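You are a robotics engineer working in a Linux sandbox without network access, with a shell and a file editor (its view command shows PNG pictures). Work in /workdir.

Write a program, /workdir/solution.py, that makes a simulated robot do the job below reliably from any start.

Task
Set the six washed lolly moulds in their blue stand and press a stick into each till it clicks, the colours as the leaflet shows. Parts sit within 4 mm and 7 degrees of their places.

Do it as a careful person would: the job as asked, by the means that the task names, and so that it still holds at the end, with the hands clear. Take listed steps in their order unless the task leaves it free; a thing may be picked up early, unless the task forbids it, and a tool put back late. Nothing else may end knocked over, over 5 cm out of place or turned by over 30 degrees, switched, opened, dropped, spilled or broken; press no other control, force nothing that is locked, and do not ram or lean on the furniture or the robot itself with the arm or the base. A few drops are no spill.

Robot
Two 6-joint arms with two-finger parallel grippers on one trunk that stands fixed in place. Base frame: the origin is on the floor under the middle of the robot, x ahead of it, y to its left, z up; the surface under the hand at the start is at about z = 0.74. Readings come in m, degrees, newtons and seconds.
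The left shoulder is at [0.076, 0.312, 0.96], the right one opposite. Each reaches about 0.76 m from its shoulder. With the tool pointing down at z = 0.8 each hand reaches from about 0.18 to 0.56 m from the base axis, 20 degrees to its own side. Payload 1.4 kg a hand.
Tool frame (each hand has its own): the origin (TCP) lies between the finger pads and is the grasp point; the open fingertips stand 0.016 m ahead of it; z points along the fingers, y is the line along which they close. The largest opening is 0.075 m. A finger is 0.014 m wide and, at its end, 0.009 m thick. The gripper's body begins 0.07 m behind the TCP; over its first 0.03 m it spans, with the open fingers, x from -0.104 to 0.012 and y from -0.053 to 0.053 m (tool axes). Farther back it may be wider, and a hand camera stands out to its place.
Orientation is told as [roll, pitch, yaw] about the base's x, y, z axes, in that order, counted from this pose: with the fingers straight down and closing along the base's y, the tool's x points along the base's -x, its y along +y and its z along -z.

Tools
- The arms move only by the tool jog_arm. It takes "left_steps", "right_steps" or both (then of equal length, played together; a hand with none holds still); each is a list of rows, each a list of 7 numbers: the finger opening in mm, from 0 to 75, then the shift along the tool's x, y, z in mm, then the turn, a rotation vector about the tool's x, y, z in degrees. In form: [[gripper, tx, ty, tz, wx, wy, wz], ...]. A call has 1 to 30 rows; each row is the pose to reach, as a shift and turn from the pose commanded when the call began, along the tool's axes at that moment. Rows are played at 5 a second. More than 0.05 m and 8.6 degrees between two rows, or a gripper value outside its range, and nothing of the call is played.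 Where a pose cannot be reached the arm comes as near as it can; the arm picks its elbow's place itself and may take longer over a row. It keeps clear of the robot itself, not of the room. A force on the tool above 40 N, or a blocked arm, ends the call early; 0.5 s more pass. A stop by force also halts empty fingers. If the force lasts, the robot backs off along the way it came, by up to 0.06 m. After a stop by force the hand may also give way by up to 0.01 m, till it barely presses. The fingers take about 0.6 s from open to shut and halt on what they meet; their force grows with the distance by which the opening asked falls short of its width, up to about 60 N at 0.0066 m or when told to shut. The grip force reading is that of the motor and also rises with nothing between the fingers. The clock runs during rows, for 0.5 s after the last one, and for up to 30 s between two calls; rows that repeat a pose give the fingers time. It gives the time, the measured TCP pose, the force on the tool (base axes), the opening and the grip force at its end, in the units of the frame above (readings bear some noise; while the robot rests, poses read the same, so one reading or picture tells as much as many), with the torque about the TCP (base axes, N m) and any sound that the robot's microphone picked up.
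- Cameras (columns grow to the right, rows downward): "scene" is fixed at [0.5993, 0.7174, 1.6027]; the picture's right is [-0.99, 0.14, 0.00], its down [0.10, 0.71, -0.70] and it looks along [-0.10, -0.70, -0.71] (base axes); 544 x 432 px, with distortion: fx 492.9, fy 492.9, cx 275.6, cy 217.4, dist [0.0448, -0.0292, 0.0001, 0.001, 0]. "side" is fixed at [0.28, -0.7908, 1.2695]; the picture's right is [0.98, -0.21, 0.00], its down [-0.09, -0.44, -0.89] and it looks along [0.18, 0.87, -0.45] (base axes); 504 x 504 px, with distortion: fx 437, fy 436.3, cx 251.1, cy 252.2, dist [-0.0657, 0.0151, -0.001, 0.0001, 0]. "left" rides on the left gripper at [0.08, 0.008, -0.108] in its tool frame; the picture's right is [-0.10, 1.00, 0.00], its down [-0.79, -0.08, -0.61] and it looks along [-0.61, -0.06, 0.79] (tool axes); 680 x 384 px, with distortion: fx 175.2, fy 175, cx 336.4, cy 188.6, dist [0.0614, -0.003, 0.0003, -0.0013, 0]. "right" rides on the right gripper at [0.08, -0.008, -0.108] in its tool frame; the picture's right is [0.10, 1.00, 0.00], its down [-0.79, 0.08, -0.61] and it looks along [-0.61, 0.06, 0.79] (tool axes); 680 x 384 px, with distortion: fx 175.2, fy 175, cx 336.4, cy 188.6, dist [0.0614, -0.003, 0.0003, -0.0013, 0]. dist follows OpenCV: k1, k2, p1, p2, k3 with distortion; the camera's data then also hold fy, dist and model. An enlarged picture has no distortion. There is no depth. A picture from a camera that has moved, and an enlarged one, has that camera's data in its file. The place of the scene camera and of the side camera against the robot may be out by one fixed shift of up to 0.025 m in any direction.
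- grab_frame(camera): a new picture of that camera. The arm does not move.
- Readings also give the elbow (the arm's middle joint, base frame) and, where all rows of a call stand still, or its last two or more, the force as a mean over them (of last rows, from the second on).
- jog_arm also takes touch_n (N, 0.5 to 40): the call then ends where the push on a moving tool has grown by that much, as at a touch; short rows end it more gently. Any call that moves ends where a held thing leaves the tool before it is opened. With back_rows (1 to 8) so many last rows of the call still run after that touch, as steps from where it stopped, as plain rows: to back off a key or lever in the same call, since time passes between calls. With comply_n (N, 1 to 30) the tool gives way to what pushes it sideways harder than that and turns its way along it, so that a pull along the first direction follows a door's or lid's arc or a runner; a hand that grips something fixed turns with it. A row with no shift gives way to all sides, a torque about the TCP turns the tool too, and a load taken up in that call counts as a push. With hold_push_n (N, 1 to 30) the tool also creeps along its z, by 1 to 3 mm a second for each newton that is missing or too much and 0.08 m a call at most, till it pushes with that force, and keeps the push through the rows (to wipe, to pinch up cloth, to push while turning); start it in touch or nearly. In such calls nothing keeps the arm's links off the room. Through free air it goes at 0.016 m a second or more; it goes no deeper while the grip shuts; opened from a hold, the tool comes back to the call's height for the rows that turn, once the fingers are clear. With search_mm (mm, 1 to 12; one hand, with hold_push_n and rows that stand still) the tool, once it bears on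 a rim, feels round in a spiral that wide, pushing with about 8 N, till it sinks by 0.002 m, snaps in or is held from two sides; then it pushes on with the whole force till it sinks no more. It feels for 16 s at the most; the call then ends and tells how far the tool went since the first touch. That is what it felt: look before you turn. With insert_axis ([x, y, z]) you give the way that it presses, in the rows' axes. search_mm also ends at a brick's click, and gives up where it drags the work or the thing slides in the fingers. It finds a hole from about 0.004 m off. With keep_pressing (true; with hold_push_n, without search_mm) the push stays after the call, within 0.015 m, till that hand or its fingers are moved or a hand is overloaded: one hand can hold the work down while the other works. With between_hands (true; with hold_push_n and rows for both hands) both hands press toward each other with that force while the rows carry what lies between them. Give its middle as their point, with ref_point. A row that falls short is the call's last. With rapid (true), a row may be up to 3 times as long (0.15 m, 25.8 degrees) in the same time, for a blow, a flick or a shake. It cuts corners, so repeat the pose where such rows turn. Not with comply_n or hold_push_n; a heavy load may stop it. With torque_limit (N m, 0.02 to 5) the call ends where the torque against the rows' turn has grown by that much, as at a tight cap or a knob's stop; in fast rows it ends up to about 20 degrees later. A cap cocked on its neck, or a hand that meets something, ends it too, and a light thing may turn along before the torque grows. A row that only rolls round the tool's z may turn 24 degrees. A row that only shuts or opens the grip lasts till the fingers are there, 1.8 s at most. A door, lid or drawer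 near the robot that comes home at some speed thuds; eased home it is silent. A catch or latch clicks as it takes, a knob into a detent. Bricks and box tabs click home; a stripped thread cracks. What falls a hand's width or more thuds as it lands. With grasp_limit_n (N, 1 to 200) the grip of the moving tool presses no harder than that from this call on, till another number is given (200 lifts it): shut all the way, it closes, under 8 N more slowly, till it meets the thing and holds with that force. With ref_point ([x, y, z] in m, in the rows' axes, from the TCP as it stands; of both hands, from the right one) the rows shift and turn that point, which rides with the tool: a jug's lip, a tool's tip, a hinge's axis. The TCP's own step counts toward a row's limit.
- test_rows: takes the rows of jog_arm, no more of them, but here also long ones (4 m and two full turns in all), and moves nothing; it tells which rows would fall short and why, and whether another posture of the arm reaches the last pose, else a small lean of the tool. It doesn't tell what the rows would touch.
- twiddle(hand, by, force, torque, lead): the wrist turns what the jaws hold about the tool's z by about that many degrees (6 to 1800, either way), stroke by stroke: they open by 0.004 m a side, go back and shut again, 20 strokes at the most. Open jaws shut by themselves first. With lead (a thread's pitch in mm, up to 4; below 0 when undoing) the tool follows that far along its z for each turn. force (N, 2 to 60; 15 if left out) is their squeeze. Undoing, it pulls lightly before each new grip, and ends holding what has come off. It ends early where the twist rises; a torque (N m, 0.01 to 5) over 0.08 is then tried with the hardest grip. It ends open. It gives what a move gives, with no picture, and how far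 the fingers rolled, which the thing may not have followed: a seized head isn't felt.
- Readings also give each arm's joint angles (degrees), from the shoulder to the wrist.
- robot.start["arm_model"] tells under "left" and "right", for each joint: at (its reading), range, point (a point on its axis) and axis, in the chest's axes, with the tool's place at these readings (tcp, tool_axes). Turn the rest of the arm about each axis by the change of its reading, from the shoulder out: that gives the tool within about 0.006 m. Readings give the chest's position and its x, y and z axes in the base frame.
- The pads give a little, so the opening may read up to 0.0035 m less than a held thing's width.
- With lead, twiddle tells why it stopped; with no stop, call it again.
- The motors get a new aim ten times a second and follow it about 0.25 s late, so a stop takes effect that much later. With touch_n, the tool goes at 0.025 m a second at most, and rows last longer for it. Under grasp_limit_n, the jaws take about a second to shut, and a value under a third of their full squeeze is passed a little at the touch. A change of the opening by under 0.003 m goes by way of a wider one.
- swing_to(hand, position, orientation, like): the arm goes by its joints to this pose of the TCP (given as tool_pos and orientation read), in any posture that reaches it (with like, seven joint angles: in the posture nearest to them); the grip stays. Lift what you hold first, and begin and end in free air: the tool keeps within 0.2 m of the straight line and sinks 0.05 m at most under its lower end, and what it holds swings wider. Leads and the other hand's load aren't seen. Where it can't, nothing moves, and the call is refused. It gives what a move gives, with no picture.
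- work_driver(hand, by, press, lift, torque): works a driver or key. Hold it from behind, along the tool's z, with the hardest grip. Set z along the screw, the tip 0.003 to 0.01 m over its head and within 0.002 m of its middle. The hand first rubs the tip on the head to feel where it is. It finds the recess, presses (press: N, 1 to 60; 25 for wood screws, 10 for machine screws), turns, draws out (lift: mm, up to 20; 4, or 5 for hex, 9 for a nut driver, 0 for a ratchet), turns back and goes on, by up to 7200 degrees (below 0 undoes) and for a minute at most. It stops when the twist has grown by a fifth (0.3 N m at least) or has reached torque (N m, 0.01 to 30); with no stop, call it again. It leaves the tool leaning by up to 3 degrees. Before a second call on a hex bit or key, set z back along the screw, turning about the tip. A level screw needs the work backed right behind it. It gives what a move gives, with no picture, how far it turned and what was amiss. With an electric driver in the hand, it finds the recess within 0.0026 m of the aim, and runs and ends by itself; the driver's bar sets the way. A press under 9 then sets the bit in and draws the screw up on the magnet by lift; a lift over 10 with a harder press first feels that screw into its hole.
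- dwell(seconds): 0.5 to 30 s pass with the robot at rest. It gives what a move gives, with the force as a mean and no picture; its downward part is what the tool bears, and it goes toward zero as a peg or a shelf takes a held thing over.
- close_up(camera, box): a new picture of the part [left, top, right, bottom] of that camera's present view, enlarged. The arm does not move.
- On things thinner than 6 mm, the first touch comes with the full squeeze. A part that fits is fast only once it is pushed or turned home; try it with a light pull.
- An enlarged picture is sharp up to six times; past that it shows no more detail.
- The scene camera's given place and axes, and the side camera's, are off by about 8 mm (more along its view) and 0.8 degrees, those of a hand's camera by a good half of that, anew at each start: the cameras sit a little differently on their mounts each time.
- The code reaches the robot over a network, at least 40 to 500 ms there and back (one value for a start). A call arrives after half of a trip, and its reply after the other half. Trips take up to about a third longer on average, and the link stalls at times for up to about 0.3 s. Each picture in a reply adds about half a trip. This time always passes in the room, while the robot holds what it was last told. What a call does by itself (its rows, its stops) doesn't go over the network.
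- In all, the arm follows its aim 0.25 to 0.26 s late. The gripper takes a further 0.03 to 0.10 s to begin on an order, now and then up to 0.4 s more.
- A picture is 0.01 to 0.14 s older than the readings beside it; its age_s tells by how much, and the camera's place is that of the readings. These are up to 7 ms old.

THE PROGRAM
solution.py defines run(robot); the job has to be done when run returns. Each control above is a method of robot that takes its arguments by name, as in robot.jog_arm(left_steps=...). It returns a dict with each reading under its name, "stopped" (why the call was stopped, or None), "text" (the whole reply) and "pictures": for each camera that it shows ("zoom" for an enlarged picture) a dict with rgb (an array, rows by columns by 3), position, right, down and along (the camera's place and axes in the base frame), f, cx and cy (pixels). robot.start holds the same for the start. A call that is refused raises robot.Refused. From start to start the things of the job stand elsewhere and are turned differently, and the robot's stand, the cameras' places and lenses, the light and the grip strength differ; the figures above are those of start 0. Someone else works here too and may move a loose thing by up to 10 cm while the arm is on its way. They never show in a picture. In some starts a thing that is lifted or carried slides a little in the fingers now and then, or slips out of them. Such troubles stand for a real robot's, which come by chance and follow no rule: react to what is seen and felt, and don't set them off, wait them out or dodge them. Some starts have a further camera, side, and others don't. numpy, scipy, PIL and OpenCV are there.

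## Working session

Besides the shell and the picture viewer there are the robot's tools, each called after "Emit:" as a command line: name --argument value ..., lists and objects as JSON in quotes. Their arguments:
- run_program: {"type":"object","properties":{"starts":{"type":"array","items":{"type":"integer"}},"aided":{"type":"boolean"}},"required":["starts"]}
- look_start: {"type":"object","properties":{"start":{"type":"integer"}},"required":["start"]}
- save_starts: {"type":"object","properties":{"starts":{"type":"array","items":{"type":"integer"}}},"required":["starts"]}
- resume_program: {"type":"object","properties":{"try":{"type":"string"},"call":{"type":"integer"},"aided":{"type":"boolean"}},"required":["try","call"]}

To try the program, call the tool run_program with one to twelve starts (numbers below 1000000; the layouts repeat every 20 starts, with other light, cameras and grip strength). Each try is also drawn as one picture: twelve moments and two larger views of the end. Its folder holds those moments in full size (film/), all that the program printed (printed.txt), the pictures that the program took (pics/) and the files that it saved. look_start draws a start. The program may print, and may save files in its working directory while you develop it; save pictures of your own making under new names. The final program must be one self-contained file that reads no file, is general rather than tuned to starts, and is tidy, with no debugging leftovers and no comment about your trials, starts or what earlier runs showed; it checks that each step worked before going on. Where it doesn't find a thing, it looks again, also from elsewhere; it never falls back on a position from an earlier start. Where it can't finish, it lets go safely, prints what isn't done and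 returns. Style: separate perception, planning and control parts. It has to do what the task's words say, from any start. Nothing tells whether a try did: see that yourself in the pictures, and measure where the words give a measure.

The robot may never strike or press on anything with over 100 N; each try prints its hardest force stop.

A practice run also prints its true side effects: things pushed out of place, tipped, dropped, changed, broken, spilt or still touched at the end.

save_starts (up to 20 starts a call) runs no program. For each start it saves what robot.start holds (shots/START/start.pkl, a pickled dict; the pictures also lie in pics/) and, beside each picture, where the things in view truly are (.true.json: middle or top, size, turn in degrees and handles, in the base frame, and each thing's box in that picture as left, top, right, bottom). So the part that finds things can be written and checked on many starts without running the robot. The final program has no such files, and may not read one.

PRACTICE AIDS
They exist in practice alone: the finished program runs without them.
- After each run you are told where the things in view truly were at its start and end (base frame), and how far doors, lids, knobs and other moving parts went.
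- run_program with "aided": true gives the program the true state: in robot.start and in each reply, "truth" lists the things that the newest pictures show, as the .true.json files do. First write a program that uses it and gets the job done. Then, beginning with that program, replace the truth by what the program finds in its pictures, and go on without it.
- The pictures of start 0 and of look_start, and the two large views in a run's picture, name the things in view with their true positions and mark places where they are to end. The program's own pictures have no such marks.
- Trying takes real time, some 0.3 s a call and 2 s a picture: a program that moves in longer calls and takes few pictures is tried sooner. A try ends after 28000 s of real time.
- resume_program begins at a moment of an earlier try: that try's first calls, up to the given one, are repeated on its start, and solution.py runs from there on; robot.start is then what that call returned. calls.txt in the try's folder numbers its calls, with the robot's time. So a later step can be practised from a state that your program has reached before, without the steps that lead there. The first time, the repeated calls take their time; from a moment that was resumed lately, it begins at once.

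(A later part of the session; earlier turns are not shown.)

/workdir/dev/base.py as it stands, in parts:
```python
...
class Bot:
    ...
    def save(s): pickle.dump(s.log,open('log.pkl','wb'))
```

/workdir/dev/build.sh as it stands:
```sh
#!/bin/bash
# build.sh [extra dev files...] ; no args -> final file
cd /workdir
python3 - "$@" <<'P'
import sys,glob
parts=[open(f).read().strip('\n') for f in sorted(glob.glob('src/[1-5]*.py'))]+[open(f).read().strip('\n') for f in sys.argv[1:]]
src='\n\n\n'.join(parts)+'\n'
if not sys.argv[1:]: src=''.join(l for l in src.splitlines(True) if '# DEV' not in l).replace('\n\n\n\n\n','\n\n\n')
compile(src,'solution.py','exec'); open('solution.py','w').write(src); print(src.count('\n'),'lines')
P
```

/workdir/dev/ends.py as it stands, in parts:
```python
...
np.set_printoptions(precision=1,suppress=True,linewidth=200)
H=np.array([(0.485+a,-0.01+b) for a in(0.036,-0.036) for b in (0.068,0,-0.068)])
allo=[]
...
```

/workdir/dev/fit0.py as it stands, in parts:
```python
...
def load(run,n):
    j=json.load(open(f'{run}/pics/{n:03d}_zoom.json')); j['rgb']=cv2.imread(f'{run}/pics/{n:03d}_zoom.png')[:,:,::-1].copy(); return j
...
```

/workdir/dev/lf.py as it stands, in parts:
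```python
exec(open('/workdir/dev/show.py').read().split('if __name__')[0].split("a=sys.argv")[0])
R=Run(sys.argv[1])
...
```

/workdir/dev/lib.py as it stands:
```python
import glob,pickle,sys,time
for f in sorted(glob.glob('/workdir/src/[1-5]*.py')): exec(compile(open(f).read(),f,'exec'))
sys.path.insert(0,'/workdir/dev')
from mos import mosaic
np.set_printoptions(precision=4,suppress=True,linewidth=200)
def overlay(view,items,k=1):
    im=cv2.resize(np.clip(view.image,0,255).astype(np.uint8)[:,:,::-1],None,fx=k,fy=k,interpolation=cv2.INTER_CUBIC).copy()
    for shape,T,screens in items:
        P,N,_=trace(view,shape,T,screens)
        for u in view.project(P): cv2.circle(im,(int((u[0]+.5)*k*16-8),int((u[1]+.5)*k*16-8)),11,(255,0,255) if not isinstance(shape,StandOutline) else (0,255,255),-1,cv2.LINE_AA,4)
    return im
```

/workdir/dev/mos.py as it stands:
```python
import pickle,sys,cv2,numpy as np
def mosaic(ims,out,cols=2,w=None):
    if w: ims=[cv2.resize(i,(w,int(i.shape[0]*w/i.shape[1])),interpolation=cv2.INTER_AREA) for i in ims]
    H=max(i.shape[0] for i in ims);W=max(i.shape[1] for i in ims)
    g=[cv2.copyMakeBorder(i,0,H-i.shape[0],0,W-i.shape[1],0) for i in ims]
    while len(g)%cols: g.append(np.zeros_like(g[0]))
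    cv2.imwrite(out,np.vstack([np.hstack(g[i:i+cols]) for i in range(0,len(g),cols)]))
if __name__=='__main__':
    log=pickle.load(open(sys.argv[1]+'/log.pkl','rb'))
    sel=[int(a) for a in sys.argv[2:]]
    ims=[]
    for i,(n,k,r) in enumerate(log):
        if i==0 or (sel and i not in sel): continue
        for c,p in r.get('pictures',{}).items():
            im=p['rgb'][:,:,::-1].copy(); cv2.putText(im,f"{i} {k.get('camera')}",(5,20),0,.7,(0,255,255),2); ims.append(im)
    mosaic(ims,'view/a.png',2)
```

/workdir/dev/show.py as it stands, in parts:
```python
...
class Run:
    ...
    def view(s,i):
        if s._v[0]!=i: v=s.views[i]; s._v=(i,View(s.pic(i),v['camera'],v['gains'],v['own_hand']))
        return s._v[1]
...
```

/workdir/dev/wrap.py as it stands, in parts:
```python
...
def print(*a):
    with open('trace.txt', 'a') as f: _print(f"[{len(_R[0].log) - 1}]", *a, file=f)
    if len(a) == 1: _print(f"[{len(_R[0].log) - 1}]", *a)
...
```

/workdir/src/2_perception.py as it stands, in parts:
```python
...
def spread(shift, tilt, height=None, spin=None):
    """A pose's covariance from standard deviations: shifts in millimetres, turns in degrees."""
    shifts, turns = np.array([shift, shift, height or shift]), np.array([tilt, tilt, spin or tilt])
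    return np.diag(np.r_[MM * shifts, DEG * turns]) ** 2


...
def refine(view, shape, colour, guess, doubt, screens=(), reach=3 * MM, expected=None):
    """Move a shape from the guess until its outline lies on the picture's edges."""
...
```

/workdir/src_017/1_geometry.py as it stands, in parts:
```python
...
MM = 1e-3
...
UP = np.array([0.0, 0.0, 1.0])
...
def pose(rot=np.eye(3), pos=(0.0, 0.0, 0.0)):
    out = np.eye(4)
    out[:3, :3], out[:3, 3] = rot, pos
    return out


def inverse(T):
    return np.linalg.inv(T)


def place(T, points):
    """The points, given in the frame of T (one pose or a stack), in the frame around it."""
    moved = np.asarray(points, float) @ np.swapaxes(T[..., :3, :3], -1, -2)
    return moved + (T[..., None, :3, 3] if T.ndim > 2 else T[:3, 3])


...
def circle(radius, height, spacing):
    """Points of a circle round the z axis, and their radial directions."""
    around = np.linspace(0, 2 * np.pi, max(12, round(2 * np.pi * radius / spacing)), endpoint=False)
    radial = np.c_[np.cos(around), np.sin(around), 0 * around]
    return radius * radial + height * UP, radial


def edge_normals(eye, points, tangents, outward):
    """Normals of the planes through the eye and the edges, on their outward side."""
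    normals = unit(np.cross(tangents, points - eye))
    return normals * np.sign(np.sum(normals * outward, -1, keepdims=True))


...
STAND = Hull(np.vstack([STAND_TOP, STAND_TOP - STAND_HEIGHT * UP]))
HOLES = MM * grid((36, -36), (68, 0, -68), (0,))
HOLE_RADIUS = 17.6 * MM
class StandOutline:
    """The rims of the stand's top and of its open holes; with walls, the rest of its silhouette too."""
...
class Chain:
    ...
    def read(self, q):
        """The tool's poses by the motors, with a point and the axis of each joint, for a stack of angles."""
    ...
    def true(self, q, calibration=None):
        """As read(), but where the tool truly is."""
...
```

```bash
cd /workdir && python3 - <<'E'
import pickle,glob,json
log=pickle.load(open('runs/017_start118/log.pkl','rb'))
seen=set()
for n,k,r in log:
    for o in r.get('truth') or []:
        if o['name'] not in seen: seen.add(o['name']); print(o)
print(glob.glob('shots/0/*'),glob.glob('shots/0/pics/*'))
for f in glob.glob('shots/0/pics/*scene*.true.json'): print(open(f).read()[:1500])
E
python3 -c "
from PIL import Image
im=Image.open('start0/pics/000_scene.png'); print(im.size); im.resize((im.width*2,im.height*2),Image.LANCZOS).save('view/a.png')"
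```

```text
{'name': 'lolly mould', 'centre': [0.583, 0.325, 0.771], 'size': [0.043, 0.043, 0.085], 'yaw': -90.0, 'tilt': 90, 'foot_top_z': [0.75, 0.793]}
{'name': 'lolly stick', 'centre': [0.405, -0.31, 0.802], 'size': [0.045, 0.045, 0.096], 'yaw': -90.0, 'tilt': 0, 'foot_top_z': [0.754, 0.85]}
{'name': 'mould stand', 'centre': [0.485, -0.01, 0.783], 'size': [0.216, 0.148, 0.066], 'yaw': -90.0, 'tilt': 0, 'foot_top_z': [0.75, 0.816]}
{'name': 'wooden draining board', 'centre': [0.505, -0.01, 0.771], 'size': [0.74, 0.36, 0.063], 'yaw': -90.0, 'tilt': 0, 'foot_top_z': [0.74, 0.803]}
{'name': 'ice lolly leaflet', 'centre': [0.816, -0.023, 0.873], 'size': [0.42, 0.193, 0.265], 'yaw': -90.0, 'tilt': 0, 'foot_top_z': [0.74, 1.005]}
['shots/0/start.pkl', 'shots/0/pics'] ['shots/0/pics/000_scene.png', 'shots/0/pics/000_left.json', 'shots/0/pics/000_left.png', 'shots/0/pics/000_side.true.json', 'shots/0/pics/000_scene.json', 'shots/0/pics/000_scene.true.json', 'shots/0/pics/000_right.true.json', 'shots/0/pics/000_right.png', 'shots/0/pics/000_left.true.json', 'shots/0/pics/000_side.json', 'shots/0/pics/000_right.json', 'shots/0/pics/000_side.png']
{"time_s": 0.0, "things": [{"name": "lolly mould", "centre": [0.583, 0.325, 0.771], "size": [0.043, 0.043, 0.085], "yaw": -90.0, "tilt": 90, "foot_top_z": [0.75, 0.793], "box": [232, 395, 281, 421]}, {"name": "lolly mould", "centre": [0.583, 0.25, 0.771], "size": [0.043, 0.043, 0.085], "yaw": -90.0, "tilt": 90, "foot_top_z": [0.75, 0.793], "box": [229, 356, 276, 380]}, {"name": "lolly mould", "centre": [0.583, 0.175, 0.771], "size": [0.043, 0.043, 0.085], "yaw": -90.0, "tilt": 90, "foot_top_z": [0.75, 0.793], "box": [225, 322, 270, 345]}, {"name": "lolly mould", "centre": [0.413, 0.325, 0.771], "size": [0.043, 0.043, 0.085], "yaw": -90.0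, "tilt": 90, "foot_top_z": [0.75, 0.793], "box": [325, 382, 376, 407]}, {"name": "lolly mould", "centre": [0.413, 0.25, 0.771], "size": [0.043, 0.043, 0.085], "yaw": -90.0, "tilt": 90, "foot_top_z": [0.75, 0.793], "box": [317, 345, 364, 369]}, {"name": "lolly mould", "centre": [0.413, 0.175, 0.771], "size": [0.043, 0.043, 0.085], "yaw": -90.0, "tilt": 90, "foot_top_z": [0.75, 0.793], "box": [310, 312, 354, 334]}, {"name": "lolly stick", "centre": [0.405, -0.31, 0.802], "size": [0.045, 0.045, 0.096], "yaw": -90.0, "tilt": 0, "foot_top_z": [0.754, 0.85], "box": [287, 144, 304, 162]}, {"name": "lolly stick", "centre": [0.405, -0.21, 0.802], "size": [0.045, 0.045, 0.096], "yaw": -90.0, "tilt": 0, "foot_top_z": [0.754, 0.85], "box": [293, 168, 311, 188]}, {"name": "lolly stick", "centre": [0.485, -0.31, 0.802], "size": [0.045, 0.045, 0.096], "yaw"
(544, 432)
```

View /workdir/view/a.png

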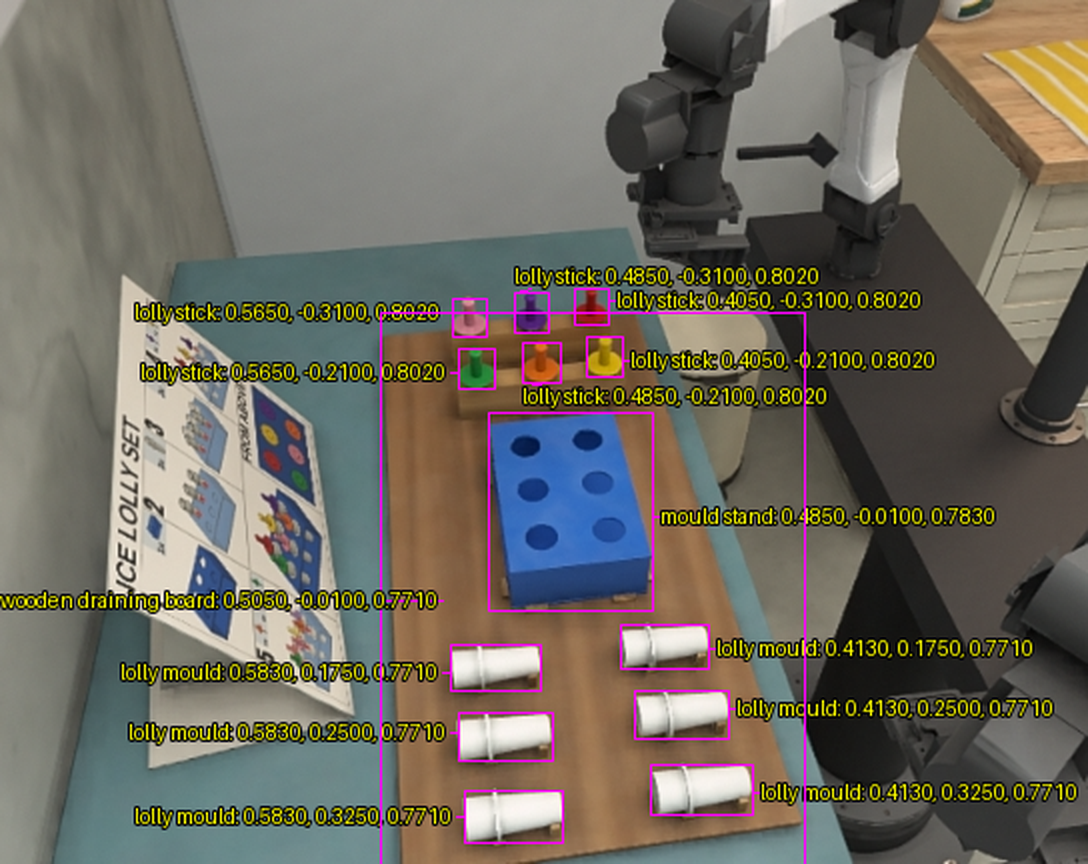

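```bash
cd /workdir && cat dev/show.py | head -40; ls dev
```

```text
"""dev/py dev/show.py RUN [--refit] idx... : overlays of logged fits"""
exec(open('/workdir/dev/lib.py').read())
_c={}
def shape_of(n):
    if isinstance(n,str): return dict(stand=STAND,mould=MOULD.shape,stick=STICK.shape,mouldtop=TOPS[MOULD],sticktop=TOPS[STICK])[n]
    if n[0]=='standoutline': return StandOutline(n[1],n[2])
    if n[0]=='fingers': return FingerOutline(n[1])
    key=n[1].tobytes()
    if key not in _c: _c[key]=Lathe(n[1]) if n[0]=='lathe' else Hull(n[1],.1)
    return _c[key]
class Run:
    def __init__(s,run):
        s.name=run; s.log=pickle.load(open(run+'/log.pkl','rb')); s.views,s.fits=pickle.load(open(run+'/fits.pkl','rb')); s._v=(None,None)
    def pic(s,i):
        p=list(s.log[i][2]['pictures'].values())[0]; return dict(p,rgb=cv2.imdecode(p['rgb'],1))
    def view(s,i):
        if s._v[0]!=i: v=s.views[i]; s._v=(i,View(s.pic(i),v['camera'],v['gains'],v['own_hand']))
        return s._v[1]
    def screens(s,f): return [Body(shape_of(n),T) for n,T in f['screens']]
    def refit(s,f): return locate(s.view(f['i']),shape_of(f['shape']),f['colour'],f['guess'],f['sigma'],s.screens(f),**f['k'])
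    def image(s,i,refit=False):
        if i not in s.views: im=s.pic(i)['rgb'][:,:,::-1].copy(); label=''
        else:
            items=[];label=''
            for f in s.fits:
                if f['i']!=i: continue
                T,su,se=f['pose'],f['support'],f['seen']
                if refit and f['guess'] is not None: r=s.refit(f); T,su,se=r.pose,r.support,r.seen
                items.append((shape_of(f['shape']),T,s.screens(f))); label+=f" {f['colour']} {su:.2f}/{se:.2f}" if su<9 else ''
            im=overlay(s.view(i),items)
        cv2.putText(im,f"{s.name.split('start')[-1]}:{i}"+label,(5,18),0,.55,(0,255,0),2); return im
if __name__=='__main__':
    a=sys.argv[1:]; ims=[]
    for x in a:
        if x.startswith('runs'): R=Run(x)
        elif x.lstrip('-').isdigit(): i=int(x); ims.append(R.image(i if i>0 else list(R.views)[i],'--refit' in a))
    if ims: mosaic(ims,'view/a.png',2 if len(ims)<=6 else 3,w=None if len(ims)<=6 else 500)
    else: print(list(R.views))
at.py
base.py
build.sh
calls.py
e1.py
e2.py
ed.py
ends.py
fake.py
fake2.py
fit0.py
fp.py
fpall.py
g1.py
g10.py
g11.py
g2.py
g3.py
g4.py
g5.py
g6.py
g7.py
g8.py
g9.py
hs.py
kin.py
lag.py
lf.py
lib.py
low.py
mos.py
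prof.py
pv.py
py
replay.py
rob.py
rob2.py
rob3.py
show.py
stats.py
sum.py
t1.py
tr.py
wrap.py
x1.py
x_drop.py
x_settle.py
```

```bash
cd /workdir && cat dev/lib.py | head -12; cat > dev/pitch.py <<'E'
import sys
src=open('/workdir/dev/show.py').read().split("if __name__")[0]
exec(src)
class One:
    def __init__(s,h): s.h=h
    def outline(s,eye,spacing):
        ring,radial=circle(HOLE_RADIUS,0,spacing)
        return s.h+ring, edge_normals(eye,s.h+ring,np.cross(UP,radial),-radial)
out=[]
for run in sys.argv[1:]:
    R=Run(run); done=set()
    for f in R.fits[::-1]:
        if f['shape'][0]=='standoutline' and len(f['shape'][1])==6 and not f['shape'][2] and f['i']<45 and f['i'] not in done and f['support']>.8:
            done.add(f['i']); v=R.view(f['i'])
            rim=refine(v,StandOutline([]),'blue',f['pose'],spread(5,2))
            if rim.seen<0.85: continue
            o=[]
            for h in HOLES:
                g=refine(v,One(h),'blue',rim.pose,np.diag(np.r_[3e-3,3e-3,1e-6,1e-6,1e-6,1e-6])**2)
                o.append((h+place(inverse(rim.pose),g.pose[:3,3]))[:2] if g.support>.6 else [np.nan]*2)
            out.append(o)
out=np.array(out)*1000; np.set_printoptions(precision=2,suppress=True); print(len(out)); print(np.nanmedian(out,0)); print(np.nanstd(out,0))
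E
dev/py dev/pitch.py runs/017_*
```

```text
import glob,pickle,sys,time
for f in sorted(glob.glob('/workdir/src/[1-5]*.py')): exec(compile(open(f).read(),f,'exec'))
sys.path.insert(0,'/workdir/dev')
from mos import mosaic
np.set_printoptions(precision=4,suppress=True,linewidth=200)
def overlay(view,items,k=1):
    im=cv2.resize(np.clip(view.image,0,255).astype(np.uint8)[:,:,::-1],None,fx=k,fy=k,interpolation=cv2.INTER_CUBIC).copy()
    for shape,T,screens in items:
        P,N,_=trace(view,shape,T,screens)
        for u in view.project(P): cv2.circle(im,(int((u[0]+.5)*k*16-8),int((u[1]+.5)*k*16-8)),11,(255,0,255) if not isinstance(shape,StandOutline) else (0,255,255),-1,cv2.LINE_AA,4)
    return im
81
[[ 36.16  67.03]
 [ 36.05   0.01]
 [ 36.09 -66.98]
 [-35.85  67.02]
 [-35.93   0.02]
 [-35.9  -67.  ]]
[[0.21 0.15]
 [0.19 0.22]
 [0.25 0.37]
 [0.21 0.24]
 [0.13 0.23]
 [0.13 0.29]]
```

```bash
cd /workdir && sed -i 's/HOLES = MM \* grid((36, -36), (68, 0, -68), (0,))/HOLES = MM * grid((36, -36), (67, 0, -67), (0,))/' src/1_geometry.py && grep -n "^HOLE" src/1_geometry.py && sed -i 's/(0.068,0,-0.068)/(0.067,0,-0.067)/' dev/ends.py && python3 dev/ends.py runs/0* | tail -13
cat > dev/rad.py <<'E'
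import sys
exec(open('/workdir/dev/show.py').read().split("if __name__")[0])
res={}
for run in sys.argv[1:]:
    R=Run(run); done=set()
    for f in R.fits[::-1]:
        if f['shape'][0]=='standoutline' and len(f['shape'][1])==6 and not f['shape'][2] and f['i']<45 and f['i'] not in done and f['support']>.8:
            done.add(f['i']); v=R.view(f['i'])
            for r in (17.0,17.3,17.6,17.9,18.2,18.5):
                HOLE_RADIUS=r*MM
                g=refine(v,StandOutline(HOLES),'blue',f['pose'],spread(5,2)); res.setdefault(r,[]).append(g.support)
            res.setdefault('old',[]).append(f['support'])
for r in res: print(r,np.mean(res[r]).round(3),np.min(res[r]).round(3))
E
dev/py dev/rad.py runs/017_*
```

```text
229:HOLES = MM * grid((36, -36), (67, 0, -67), (0,))
230:HOLE_RADIUS = 17.6 * MM
[[-0.5 -0.1]
 [ 0.3  0.3]
 [-0.4 -0.4]
 [-0.3  0.1]
 [-0.1  0.1]
 [-0.   0. ]]
[[1.1 1.1]
 [1.  1. ]
 [1.2 1.1]
 [1.1 1. ]
 [1.2 0.8]
 [1.1 1.1]]
(array([0. , 1. , 1.4, 2. , 2.2, 2.8]), array([21, 59, 84, 20, 43,  7]))
17.0 0.961 0.908
17.3 0.977 0.921
17.6 0.964 0.911
17.9 0.859 0.703
18.2 0.66 0.465
18.5 0.549 0.401
old 0.869 0.802
```

```bash
cd /workdir && sed -i 's/^HOLE_RADIUS = 17.6 \* MM/HOLE_RADIUS = 17.3 * MM/' src/1_geometry.py && grep -n HOLE_RADIUS src/*.py && dev/build.sh && diff solution_018.py solution.py; cp solution.py solution_019.py
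```

```text
src/1_geometry.py:230:HOLE_RADIUS = 17.3 * MM
src/1_geometry.py:251:        ring, radial = circle(HOLE_RADIUS, 0, spacing)
1880 lines
229,230c229,230
< HOLES = MM * grid((36, -36), (68, 0, -68), (0,))
< HOLE_RADIUS = 17.6 * MM
---
> HOLES = MM * grid((36, -36), (67, 0, -67), (0,))
> HOLE_RADIUS = 17.3 * MM
```

Emit:
run_program --starts '[120,121,122,123,124,125,126,127,148,149,150,151]'

```text
start 120: the program ran to its end; ended at 720 s after 351 calls; force stops 0; side effects: none; picture: runs/019_start120/film.png
truly, at the start (base frame, m): lolly mould middle [0.583, 0.325, 0.771], turned -90.0 degrees; lolly mould middle [0.583, 0.25, 0.771], turned -90.0 degrees; lolly mould middle [0.583, 0.175, 0.771], turned -90.0 degrees; lolly mould middle [0.413, 0.325, 0.771], turned -90.0 degrees; lolly mould middle [0.413, 0.25, 0.771], turned -90.0 degrees; lolly mould middle [0.413, 0.175, 0.771], turned -90.0 degrees; lolly stick middle [0.405, -0.31, 0.802], turned -90.0 degrees; lolly stick middle [0.405, -0.21, 0.802], turned -90.0 degrees; lolly stick middle [0.485, -0.31, 0.802], turned -90.0 degrees; lolly stick middle [0.565, -0.21, 0.802], turned -90.0 degrees; lolly stick middle [0.565, -0.31, 0.802], turned -90.0 degrees; lolly stick middle [0.485, -0.21, 0.802], turned -90.0 degrees
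truly, at the end (base frame, m): lolly mould middle [0.448, 0.056, 0.803], turned 156.0 degrees; lolly mould middle [0.449, -0.076, 0.803], turned 115.0 degrees; lolly mould middle [0.522, -0.011, 0.803], turned 120.0 degrees; lolly mould middle [0.449, -0.011, 0.803], turned 124.0 degrees; lolly mould middle [0.521, 0.057, 0.803], turned -136.0 degrees; lolly mould middle [0.52, -0.078, 0.803], turned 134.0 degrees; lolly stick middle [0.521, 0.057, 0.838], turned -69.0 degrees; lolly stick middle [0.522, -0.011, 0.838], turned -103.0 degrees; lolly stick middle [0.52, -0.078, 0.838], turned -78.0 degrees; lolly stick middle [0.448, 0.056, 0.838], turned -76.0 degrees; lolly stick middle [0.449, -0.011, 0.838], turned -69.0 degrees; lolly stick middle [0.449, -0.076, 0.838], turned -41.0 degrees
All six moulds stand with their sticks clicked in.

start 121: the program ran to its end; ended at 608 s after 363 calls; force stops 0; side effects: none; picture: runs/019_start121/film.png
truly, at the start (base frame, m): lolly mould middle [0.583, 0.325, 0.771], turned -90.0 degrees; lolly mould middle [0.583, 0.25, 0.771], turned -90.0 degrees; lolly mould middle [0.583, 0.175, 0.771], turned -90.0 degrees; lolly mould middle [0.413, 0.325, 0.771], turned -90.0 degrees; lolly mould middle [0.413, 0.25, 0.771], turned -90.0 degrees; lolly mould middle [0.413, 0.175, 0.771], turned -90.0 degrees; lolly stick middle [0.405, -0.31, 0.802], turned -90.0 degrees; lolly stick middle [0.405, -0.21, 0.802], turned -90.0 degrees; lolly stick middle [0.485, -0.31, 0.802], turned -90.0 degrees; lolly stick middle [0.565, -0.21, 0.802], turned -90.0 degrees; lolly stick middle [0.565, -0.31, 0.802], turned -90.0 degrees; lolly stick middle [0.485, -0.21, 0.802], turned -90.0 degrees
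truly, at the end (base frame, m): lolly mould middle [0.448, 0.058, 0.803], turned -139.0 degrees; lolly mould middle [0.451, -0.077, 0.803], turned 130.0 degrees; lolly mould middle [0.523, -0.009, 0.803], turned 145.0 degrees; lolly mould middle [0.45, -0.009, 0.803], turned 128.0 degrees; lolly mould middle [0.521, 0.057, 0.803], turned 138.0 degrees; lolly mould middle [0.523, -0.076, 0.803], turned 133.0 degrees; lolly stick middle [0.521, 0.057, 0.838], turned -28.0 degrees; lolly stick middle [0.523, -0.009, 0.838], turned -50.0 degrees; lolly stick middle [0.523, -0.076, 0.838], turned -76.0 degrees; lolly stick middle [0.448, 0.058, 0.838], turned -57.0 degrees; lolly stick middle [0.45, -0.009, 0.838], turned -59.0 degrees; lolly stick middle [0.451, -0.077, 0.838], turned -76.0 degrees
All six moulds stand with their sticks clicked in.

start 122: the program ran to its end; ended at 802 s after 368 calls; force stops 0; side effects: none; picture: runs/019_start122/film.png
truly, at the start (base frame, m): lolly mould middle [0.583, 0.325, 0.771], turned -90.0 degrees; lolly mould middle [0.583, 0.25, 0.771], turned -90.0 degrees; lolly mould middle [0.583, 0.175, 0.771], turned -90.0 degrees; lolly mould middle [0.413, 0.325, 0.771], turned -90.0 degrees; lolly mould middle [0.413, 0.25, 0.771], turned -90.0 degrees; lolly mould middle [0.413, 0.175, 0.771], turned -90.0 degrees; lolly stick middle [0.405, -0.31, 0.802], turned -90.0 degrees; lolly stick middle [0.405, -0.21, 0.802], turned -90.0 degrees; lolly stick middle [0.485, -0.31, 0.802], turned -90.0 degrees; lolly stick middle [0.565, -0.21, 0.802], turned -90.0 degrees; lolly stick middle [0.565, -0.31, 0.802], turned -90.0 degrees; lolly stick middle [0.485, -0.21, 0.802], turned -90.0 degrees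; mould stand middle [0.485, -0.01, 0.783], turned -90.0 degrees; wooden draining board middle [0.505, -0.01, 0.771], turned -90.0 degrees
truly, at the end (base frame, m): lolly mould middle [0.451, 0.056, 0.803], turned 142.0 degrees; lolly mould middle [0.451, -0.075, 0.803], turned 136.0 degrees; lolly mould middle [0.523, -0.011, 0.803], turned 135.0 degrees; lolly mould middle [0.448, -0.009, 0.803], turned 123.0 degrees; lolly mould middle [0.523, 0.057, 0.803], turned 134.0 degrees; lolly mould middle [0.522, -0.076, 0.803], turned 138.0 degrees; lolly stick middle [0.523, 0.057, 0.838], turned -74.0 degrees; lolly stick middle [0.523, -0.011, 0.838], turned -104.0 degrees; lolly stick middle [0.522, -0.076, 0.838], turned -72.0 degrees; lolly stick middle [0.451, 0.056, 0.838], turned -115.0 degrees; lolly stick middle [0.448, -0.009, 0.838], turned -69.0 degrees; lolly stick middle [0.451, -0.075, 0.838], turned -48.0 degrees
All six moulds stand with their sticks clicked in.

start 123: the program ran to its end; ended at 742 s after 396 calls; force stops 1, the hardest at 40 N; side effects: none; picture: runs/019_start123/film.png
truly, at the start (base frame, m): lolly mould middle [0.583, 0.325, 0.771], turned -90.0 degrees; lolly mould middle [0.583, 0.25, 0.771], turned -90.0 degrees; lolly mould middle [0.583, 0.175, 0.771], turned -90.0 degrees; lolly mould middle [0.413, 0.325, 0.771], turned -90.0 degrees; lolly mould middle [0.413, 0.25, 0.771], turned -90.0 degrees; lolly mould middle [0.413, 0.175, 0.771], turned -90.0 degrees; lolly stick middle [0.405, -0.31, 0.802], turned -90.0 degrees; lolly stick middle [0.405, -0.21, 0.802], turned -90.0 degrees; lolly stick middle [0.485, -0.31, 0.802], turned -90.0 degrees; lolly stick middle [0.565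, -0.21, 0.802], turned -90.0 degrees; lolly stick middle [0.565, -0.31, 0.802], turned -90.0 degrees; lolly stick middle [0.485, -0.21, 0.802], turned -90.0 degrees
truly, at the end (base frame, m): lolly mould middle [0.448, 0.057, 0.803], turned 156.0 degrees; lolly mould middle [0.45, -0.079, 0.803], turned 140.0 degrees; lolly mould middle [0.521, -0.01, 0.803], turned 136.0 degrees; lolly mould middle [0.449, -0.012, 0.803], turned 134.0 degrees; lolly mould middle [0.519, 0.056, 0.803], turned 137.0 degrees; lolly mould middle [0.52, -0.079, 0.803], turned 134.0 degrees; lolly stick middle [0.519, 0.056, 0.838], turned -54.0 degrees; lolly stick middle [0.521, -0.01, 0.838], turned -94.0 degrees; lolly stick middle [0.52, -0.079, 0.838], turned -71.0 degrees; lolly stick middle [0.448, 0.057, 0.838], turned -67.0 degrees; lolly stick middle [0.449, -0.012, 0.838], turned -69.0 degrees; lolly stick middle [0.45, -0.079, 0.838], turned -51.0 degrees
All six moulds stand with their sticks clicked in.

start 124: the program ran to its end; ended at 737 s after 368 calls; force stops 0; side effects: none; picture: runs/019_start124/film.png
truly, at the start (base frame, m): lolly mould middle [0.583, 0.325, 0.771], turned -90.0 degrees; lolly mould middle [0.583, 0.25, 0.771], turned -90.0 degrees; lolly mould middle [0.583, 0.175, 0.771], turned -90.0 degrees; lolly mould middle [0.413, 0.325, 0.771], turned -90.0 degrees; lolly mould middle [0.413, 0.25, 0.771], turned -90.0 degrees; lolly mould middle [0.413, 0.175, 0.771], turned -90.0 degrees; lolly stick middle [0.405, -0.31, 0.802], turned -90.0 degrees; lolly stick middle [0.405, -0.21, 0.802], turned -90.0 degrees; lolly stick middle [0.485, -0.31, 0.802], turned -90.0 degrees; lolly stick middle [0.565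, -0.21, 0.802], turned -90.0 degrees; lolly stick middle [0.565, -0.31, 0.802], turned -90.0 degrees; lolly stick middle [0.485, -0.21, 0.802], turned -90.0 degrees
truly, at the end (base frame, m): lolly mould middle [0.449, 0.056, 0.803], turned -136.0 degrees; lolly mould middle [0.449, -0.076, 0.803], turned -155.0 degrees; lolly mould middle [0.522, -0.01, 0.803], turned 126.0 degrees; lolly mould middle [0.449, -0.01, 0.803], turned 122.0 degrees; lolly mould middle [0.521, 0.056, 0.803], turned 139.0 degrees; lolly mould middle [0.521, -0.078, 0.803], turned 135.0 degrees; lolly stick middle [0.521, 0.056, 0.838], turned -63.0 degrees; lolly stick middle [0.522, -0.01, 0.838], turned -104.0 degrees; lolly stick middle [0.521, -0.078, 0.838], turned -104.0 degrees; lolly stick middle [0.449, 0.056, 0.838], turned -56.0 degrees; lolly stick middle [0.449, -0.01, 0.838], turned -71.0 degrees; lolly stick middle [0.449, -0.076, 0.838], turned -42.0 degrees
All six moulds stand with their sticks clicked in.

start 125: the program ran to its end; ended at 775 s after 374 calls; force stops 0; side effects: none; picture: runs/019_start125/film.png
truly, at the start (base frame, m): lolly mould middle [0.583, 0.325, 0.771], turned -90.0 degrees; lolly mould middle [0.583, 0.25, 0.771], turned -90.0 degrees; lolly mould middle [0.583, 0.175, 0.771], turned -90.0 degrees; lolly mould middle [0.413, 0.325, 0.771], turned -90.0 degrees; lolly mould middle [0.413, 0.25, 0.771], turned -90.0 degrees; lolly mould middle [0.413, 0.175, 0.771], turned -90.0 degrees; lolly stick middle [0.405, -0.31, 0.802], turned -90.0 degrees; lolly stick middle [0.405, -0.21, 0.802], turned -90.0 degrees; lolly stick middle [0.485, -0.31, 0.802], turned -90.0 degrees; lolly stick middle [0.565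, -0.21, 0.802], turned -90.0 degrees; lolly stick middle [0.565, -0.31, 0.802], turned -90.0 degrees; lolly stick middle [0.485, -0.21, 0.802], turned -90.0 degrees
truly, at the end (base frame, m): lolly mould middle [0.448, 0.056, 0.803], turned 142.0 degrees; lolly mould middle [0.45, -0.077, 0.803], turned 128.0 degrees; lolly mould middle [0.522, -0.01, 0.803], turned 117.0 degrees; lolly mould middle [0.449, -0.011, 0.803], turned 119.0 degrees; lolly mould middle [0.521, 0.056, 0.803], turned 134.0 degrees; lolly mould middle [0.519, -0.077, 0.803], turned 133.0 degrees; lolly stick middle [0.521, 0.056, 0.838], turned -61.0 degrees; lolly stick middle [0.522, -0.01, 0.838], turned -50.0 degrees; lolly stick middle [0.519, -0.077, 0.838], turned -74.0 degrees; lolly stick middle [0.448, 0.056, 0.838], turned -63.0 degrees; lolly stick middle [0.449, -0.011, 0.838], turned -72.0 degrees; lolly stick middle [0.45, -0.077, 0.838], turned -48.0 degrees
All six moulds stand with their sticks clicked in.

start 126: the program ran to its end; ended at 614 s after 383 calls; force stops 0; side effects: none; picture: runs/019_start126/film.png
truly, at the start (base frame, m): lolly mould middle [0.583, 0.325, 0.771], turned -90.0 degrees; lolly mould middle [0.583, 0.25, 0.771], turned -90.0 degrees; lolly mould middle [0.583, 0.175, 0.771], turned -90.0 degrees; lolly mould middle [0.413, 0.325, 0.771], turned -90.0 degrees; lolly mould middle [0.413, 0.25, 0.771], turned -90.0 degrees; lolly mould middle [0.413, 0.175, 0.771], turned -90.0 degrees; lolly stick middle [0.405, -0.31, 0.802], turned -90.0 degrees; lolly stick middle [0.405, -0.21, 0.802], turned -90.0 degrees; lolly stick middle [0.485, -0.31, 0.802], turned -90.0 degrees; lolly stick middle [0.565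, -0.21, 0.802], turned -90.0 degrees; lolly stick middle [0.565, -0.31, 0.802], turned -90.0 degrees; lolly stick middle [0.485, -0.21, 0.802], turned -90.0 degrees
truly, at the end (base frame, m): lolly mould middle [0.446, 0.056, 0.803], turned 163.0 degrees; lolly mould middle [0.448, -0.075, 0.803], turned 165.0 degrees; lolly mould middle [0.52, -0.01, 0.803], turned 128.0 degrees; lolly mould middle [0.448, -0.009, 0.803], turned 126.0 degrees; lolly mould middle [0.521, 0.056, 0.803], turned -129.0 degrees; lolly mould middle [0.52, -0.077, 0.803], turned 143.0 degrees; lolly stick middle [0.521, 0.056, 0.838], turned -66.0 degrees; lolly stick middle [0.52, -0.01, 0.838], turned -97.0 degrees; lolly stick middle [0.52, -0.077, 0.838], turned -80.0 degrees; lolly stick middle [0.446, 0.056, 0.838], turned -62.0 degrees; lolly stick middle [0.448, -0.009, 0.838], turned -71.0 degrees; lolly stick middle [0.448, -0.075, 0.838], turned -49.0 degrees
All six moulds stand with their sticks clicked in.

start 127: the program ran to its end; ended at 649 s after 350 calls; force stops 0; side effects: none; picture: runs/019_start127/film.png
truly, at the start (base frame, m): lolly mould middle [0.583, 0.325, 0.771], turned -90.0 degrees; lolly mould middle [0.583, 0.25, 0.771], turned -90.0 degrees; lolly mould middle [0.583, 0.175, 0.771], turned -90.0 degrees; lolly mould middle [0.413, 0.325, 0.771], turned -90.0 degrees; lolly mould middle [0.413, 0.25, 0.771], turned -90.0 degrees; lolly mould middle [0.413, 0.175, 0.771], turned -90.0 degrees; lolly stick middle [0.405, -0.31, 0.802], turned -90.0 degrees; lolly stick middle [0.405, -0.21, 0.802], turned -90.0 degrees; lolly stick middle [0.485, -0.31, 0.802], turned -90.0 degrees; lolly stick middle [0.565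, -0.21, 0.802], turned -90.0 degrees; lolly stick middle [0.565, -0.31, 0.802], turned -90.0 degrees; lolly stick middle [0.485, -0.21, 0.802], turned -90.0 degrees
truly, at the end (base frame, m): lolly mould middle [0.448, 0.057, 0.803], turned 152.0 degrees; lolly mould middle [0.45, -0.076, 0.803], turned 124.0 degrees; lolly mould middle [0.522, -0.01, 0.803], turned 118.0 degrees; lolly mould middle [0.45, -0.01, 0.803], turned 120.0 degrees; lolly mould middle [0.522, 0.058, 0.803], turned 135.0 degrees; lolly mould middle [0.521, -0.077, 0.803], turned 135.0 degrees; lolly stick middle [0.522, 0.058, 0.838], turned -63.0 degrees; lolly stick middle [0.522, -0.01, 0.838], turned -99.0 degrees; lolly stick middle [0.521, -0.077, 0.838], turned -77.0 degrees; lolly stick middle [0.448, 0.057, 0.838], turned -60.0 degrees; lolly stick middle [0.45, -0.01, 0.838], turned -70.0 degrees; lolly stick middle [0.45, -0.076, 0.838], turned -50.0 degrees
All six moulds stand with their sticks clicked in.

start 148: the program ran to its end; ended at 685 s after 393 calls; force stops 0; side effects: none; picture: runs/019_start148/film.png
truly, at the start (base frame, m): lolly mould middle [0.583, 0.325, 0.771], turned -90.0 degrees; lolly mould middle [0.583, 0.25, 0.771], turned -90.0 degrees; lolly mould middle [0.583, 0.175, 0.771], turned -90.0 degrees; lolly mould middle [0.413, 0.325, 0.771], turned -90.0 degrees; lolly mould middle [0.413, 0.25, 0.771], turned -90.0 degrees; lolly mould middle [0.413, 0.175, 0.771], turned -90.0 degrees; lolly stick middle [0.405, -0.31, 0.802], turned -90.0 degrees; lolly stick middle [0.405, -0.21, 0.802], turned -90.0 degrees; lolly stick middle [0.485, -0.31, 0.802], turned -90.0 degrees; lolly stick middle [0.565, -0.21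, 0.802], turned -90.0 degrees; lolly stick middle [0.565, -0.31, 0.802], turned -90.0 degrees; lolly stick middle [0.485, -0.21, 0.802], turned -90.0 degrees; mould stand middle [0.485, -0.01, 0.783], turned -90.0 degrees; wooden draining board middle [0.505, -0.01, 0.771], turned -90.0 degrees
truly, at the end (base frame, m): lolly mould middle [0.448, 0.057, 0.803], turned 146.0 degrees; lolly mould middle [0.448, -0.077, 0.803], turned 127.0 degrees; lolly mould middle [0.522, -0.01, 0.803], turned 136.0 degrees; lolly mould middle [0.448, -0.009, 0.803], turned 164.0 degrees; lolly mould middle [0.52, 0.055, 0.803], turned -139.0 degrees; lolly mould middle [0.521, -0.077, 0.803], turned 137.0 degrees; lolly stick middle [0.52, 0.055, 0.838], turned -65.0 degrees; lolly stick middle [0.522, -0.01, 0.838], turned -104.0 degrees; lolly stick middle [0.521, -0.077, 0.838], turned -61.0 degrees; lolly stick middle [0.448, 0.057, 0.838], turned -63.0 degrees; lolly stick middle [0.448, -0.009, 0.838], turned -63.0 degrees; lolly stick middle [0.448, -0.077, 0.838], turned -69.0 degrees
All six moulds stand with their sticks clicked in.

start 149: the program ran to its end; ended at 616 s after 360 calls; force stops 0; side effects: none; picture: runs/019_start149/film.png
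truly, at the start (base frame, m): lolly mould middle [0.583, 0.325, 0.771], turned -90.0 degrees; lolly mould middle [0.583, 0.25, 0.771], turned -90.0 degrees; lolly mould middle [0.583, 0.175, 0.771], turned -90.0 degrees; lolly mould middle [0.413, 0.325, 0.771], turned -90.0 degrees; lolly mould middle [0.413, 0.25, 0.771], turned -90.0 degrees; lolly mould middle [0.413, 0.175, 0.771], turned -90.0 degrees; lolly stick middle [0.405, -0.31, 0.802], turned -90.0 degrees; lolly stick middle [0.405, -0.21, 0.802], turned -90.0 degrees; lolly stick middle [0.485, -0.31, 0.802], turned -90.0 degrees; lolly stick middle [0.565, -0.21, 0.802], turned -90.0 degrees; lolly stick middle [0.565, -0.31, 0.802], turned -90.0 degrees; lolly stick middle [0.485, -0.21, 0.802], turned -90.0 degrees
truly, at the end (base frame, m): lolly mould middle [0.448, 0.055, 0.803], turned 152.0 degrees; lolly mould middle [0.449, -0.078, 0.803], turned 124.0 degrees; lolly mould middle [0.521, -0.012, 0.803], turned 137.0 degrees; lolly mould middle [0.45, -0.012, 0.803], turned 126.0 degrees; lolly mould middle [0.521, 0.057, 0.803], turned 134.0 degrees; lolly mould middle [0.52, -0.078, 0.803], turned 134.0 degrees; lolly stick middle [0.521, 0.057, 0.838], turned -65.0 degrees; lolly stick middle [0.521, -0.012, 0.838], turned -94.0 degrees; lolly stick middle [0.52, -0.078, 0.838], turned -33.0 degrees; lolly stick middle [0.448, 0.055, 0.838], turned -107.0 degrees; lolly stick middle [0.45, -0.012, 0.838], turned -69.0 degrees; lolly stick middle [0.449, -0.078, 0.838], turned -67.0 degrees
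All six moulds stand with their sticks clicked in.

start 150: the program ran to its end; ended at 615 s after 376 calls; force stops 1, the hardest at 40 N; side effects: none; picture: runs/019_start150/film.png
truly, at the start (base frame, m): lolly mould middle [0.583, 0.325, 0.771], turned -90.0 degrees; lolly mould middle [0.583, 0.25, 0.771], turned -90.0 degrees; lolly mould middle [0.583, 0.175, 0.771], turned -90.0 degrees; lolly mould middle [0.413, 0.325, 0.771], turned -90.0 degrees; lolly mould middle [0.413, 0.25, 0.771], turned -90.0 degrees; lolly mould middle [0.413, 0.175, 0.771], turned -90.0 degrees; lolly stick middle [0.405, -0.31, 0.802], turned -90.0 degrees; lolly stick middle [0.405, -0.21, 0.802], turned -90.0 degrees; lolly stick middle [0.485, -0.31, 0.802], turned -90.0 degrees; lolly stick middle [0.565, -0.21, 0.802], turned -90.0 degrees; lolly stick middle [0.565, -0.31, 0.802], turned -90.0 degrees; lolly stick middle [0.485, -0.21, 0.802], turned -90.0 degrees
truly, at the end (base frame, m): lolly mould middle [0.448, 0.057, 0.803], turned -127.0 degrees; lolly mould middle [0.448, -0.076, 0.803], turned 124.0 degrees; lolly mould middle [0.521, -0.011, 0.803], turned 124.0 degrees; lolly mould middle [0.45, -0.01, 0.803], turned 128.0 degrees; lolly mould middle [0.522, 0.059, 0.803], turned 138.0 degrees; lolly mould middle [0.523, -0.077, 0.803], turned 134.0 degrees; lolly stick middle [0.522, 0.059, 0.838], turned -74.0 degrees; lolly stick middle [0.521, -0.011, 0.838], turned -102.0 degrees; lolly stick middle [0.523, -0.077, 0.838], turned -63.0 degrees; lolly stick middle [0.448, 0.057, 0.838], turned -60.0 degrees; lolly stick middle [0.45, -0.01, 0.838], turned -75.0 degrees; lolly stick middle [0.448, -0.076, 0.838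], turned -46.0 degrees
All six moulds stand with their sticks clicked in.

start 151: the program ran to its end; ended at 757 s after 396 calls; force stops 1, the hardest at 40 N; side effects: none; picture: runs/019_start151/film.png
truly, at the start (base frame, m): lolly mould middle [0.583, 0.325, 0.771], turned -90.0 degrees; lolly mould middle [0.583, 0.25, 0.771], turned -90.0 degrees; lolly mould middle [0.583, 0.175, 0.771], turned -90.0 degrees; lolly mould middle [0.413, 0.325, 0.771], turned -90.0 degrees; lolly mould middle [0.413, 0.25, 0.771], turned -90.0 degrees; lolly mould middle [0.413, 0.175, 0.771], turned -90.0 degrees; lolly stick middle [0.405, -0.31, 0.802], turned -90.0 degrees; lolly stick middle [0.405, -0.21, 0.802], turned -90.0 degrees; lolly stick middle [0.485, -0.31, 0.802], turned -90.0 degrees; lolly stick middle [0.565, -0.21, 0.802], turned -90.0 degrees; lolly stick middle [0.565, -0.31, 0.802], turned -90.0 degrees; lolly stick middle [0.485, -0.21, 0.802], turned -90.0 degrees
truly, at the end (base frame, m): lolly mould middle [0.449, 0.058, 0.803], turned 146.0 degrees; lolly mould middle [0.448, -0.076, 0.803], turned 127.0 degrees; lolly mould middle [0.519, -0.008, 0.803], turned 134.0 degrees; lolly mould middle [0.448, -0.008, 0.803], turned 135.0 degrees; lolly mould middle [0.522, 0.058, 0.803], turned 176.0 degrees; lolly mould middle [0.52, -0.076, 0.803], turned 140.0 degrees; lolly stick middle [0.522, 0.058, 0.838], turned -70.0 degrees; lolly stick middle [0.519, -0.008, 0.838], turned -58.0 degrees; lolly stick middle [0.52, -0.076, 0.838], turned -79.0 degrees; lolly stick middle [0.449, 0.058, 0.838], turned -72.0 degrees; lolly stick middle [0.448, -0.008, 0.838], turned -70.0 degrees; lolly stick middle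 [0.448, -0.076, 0.838], turned -33.0 degrees
back left mould: the white mould is not where it was expected
All six moulds stand with their sticks clicked in.
```

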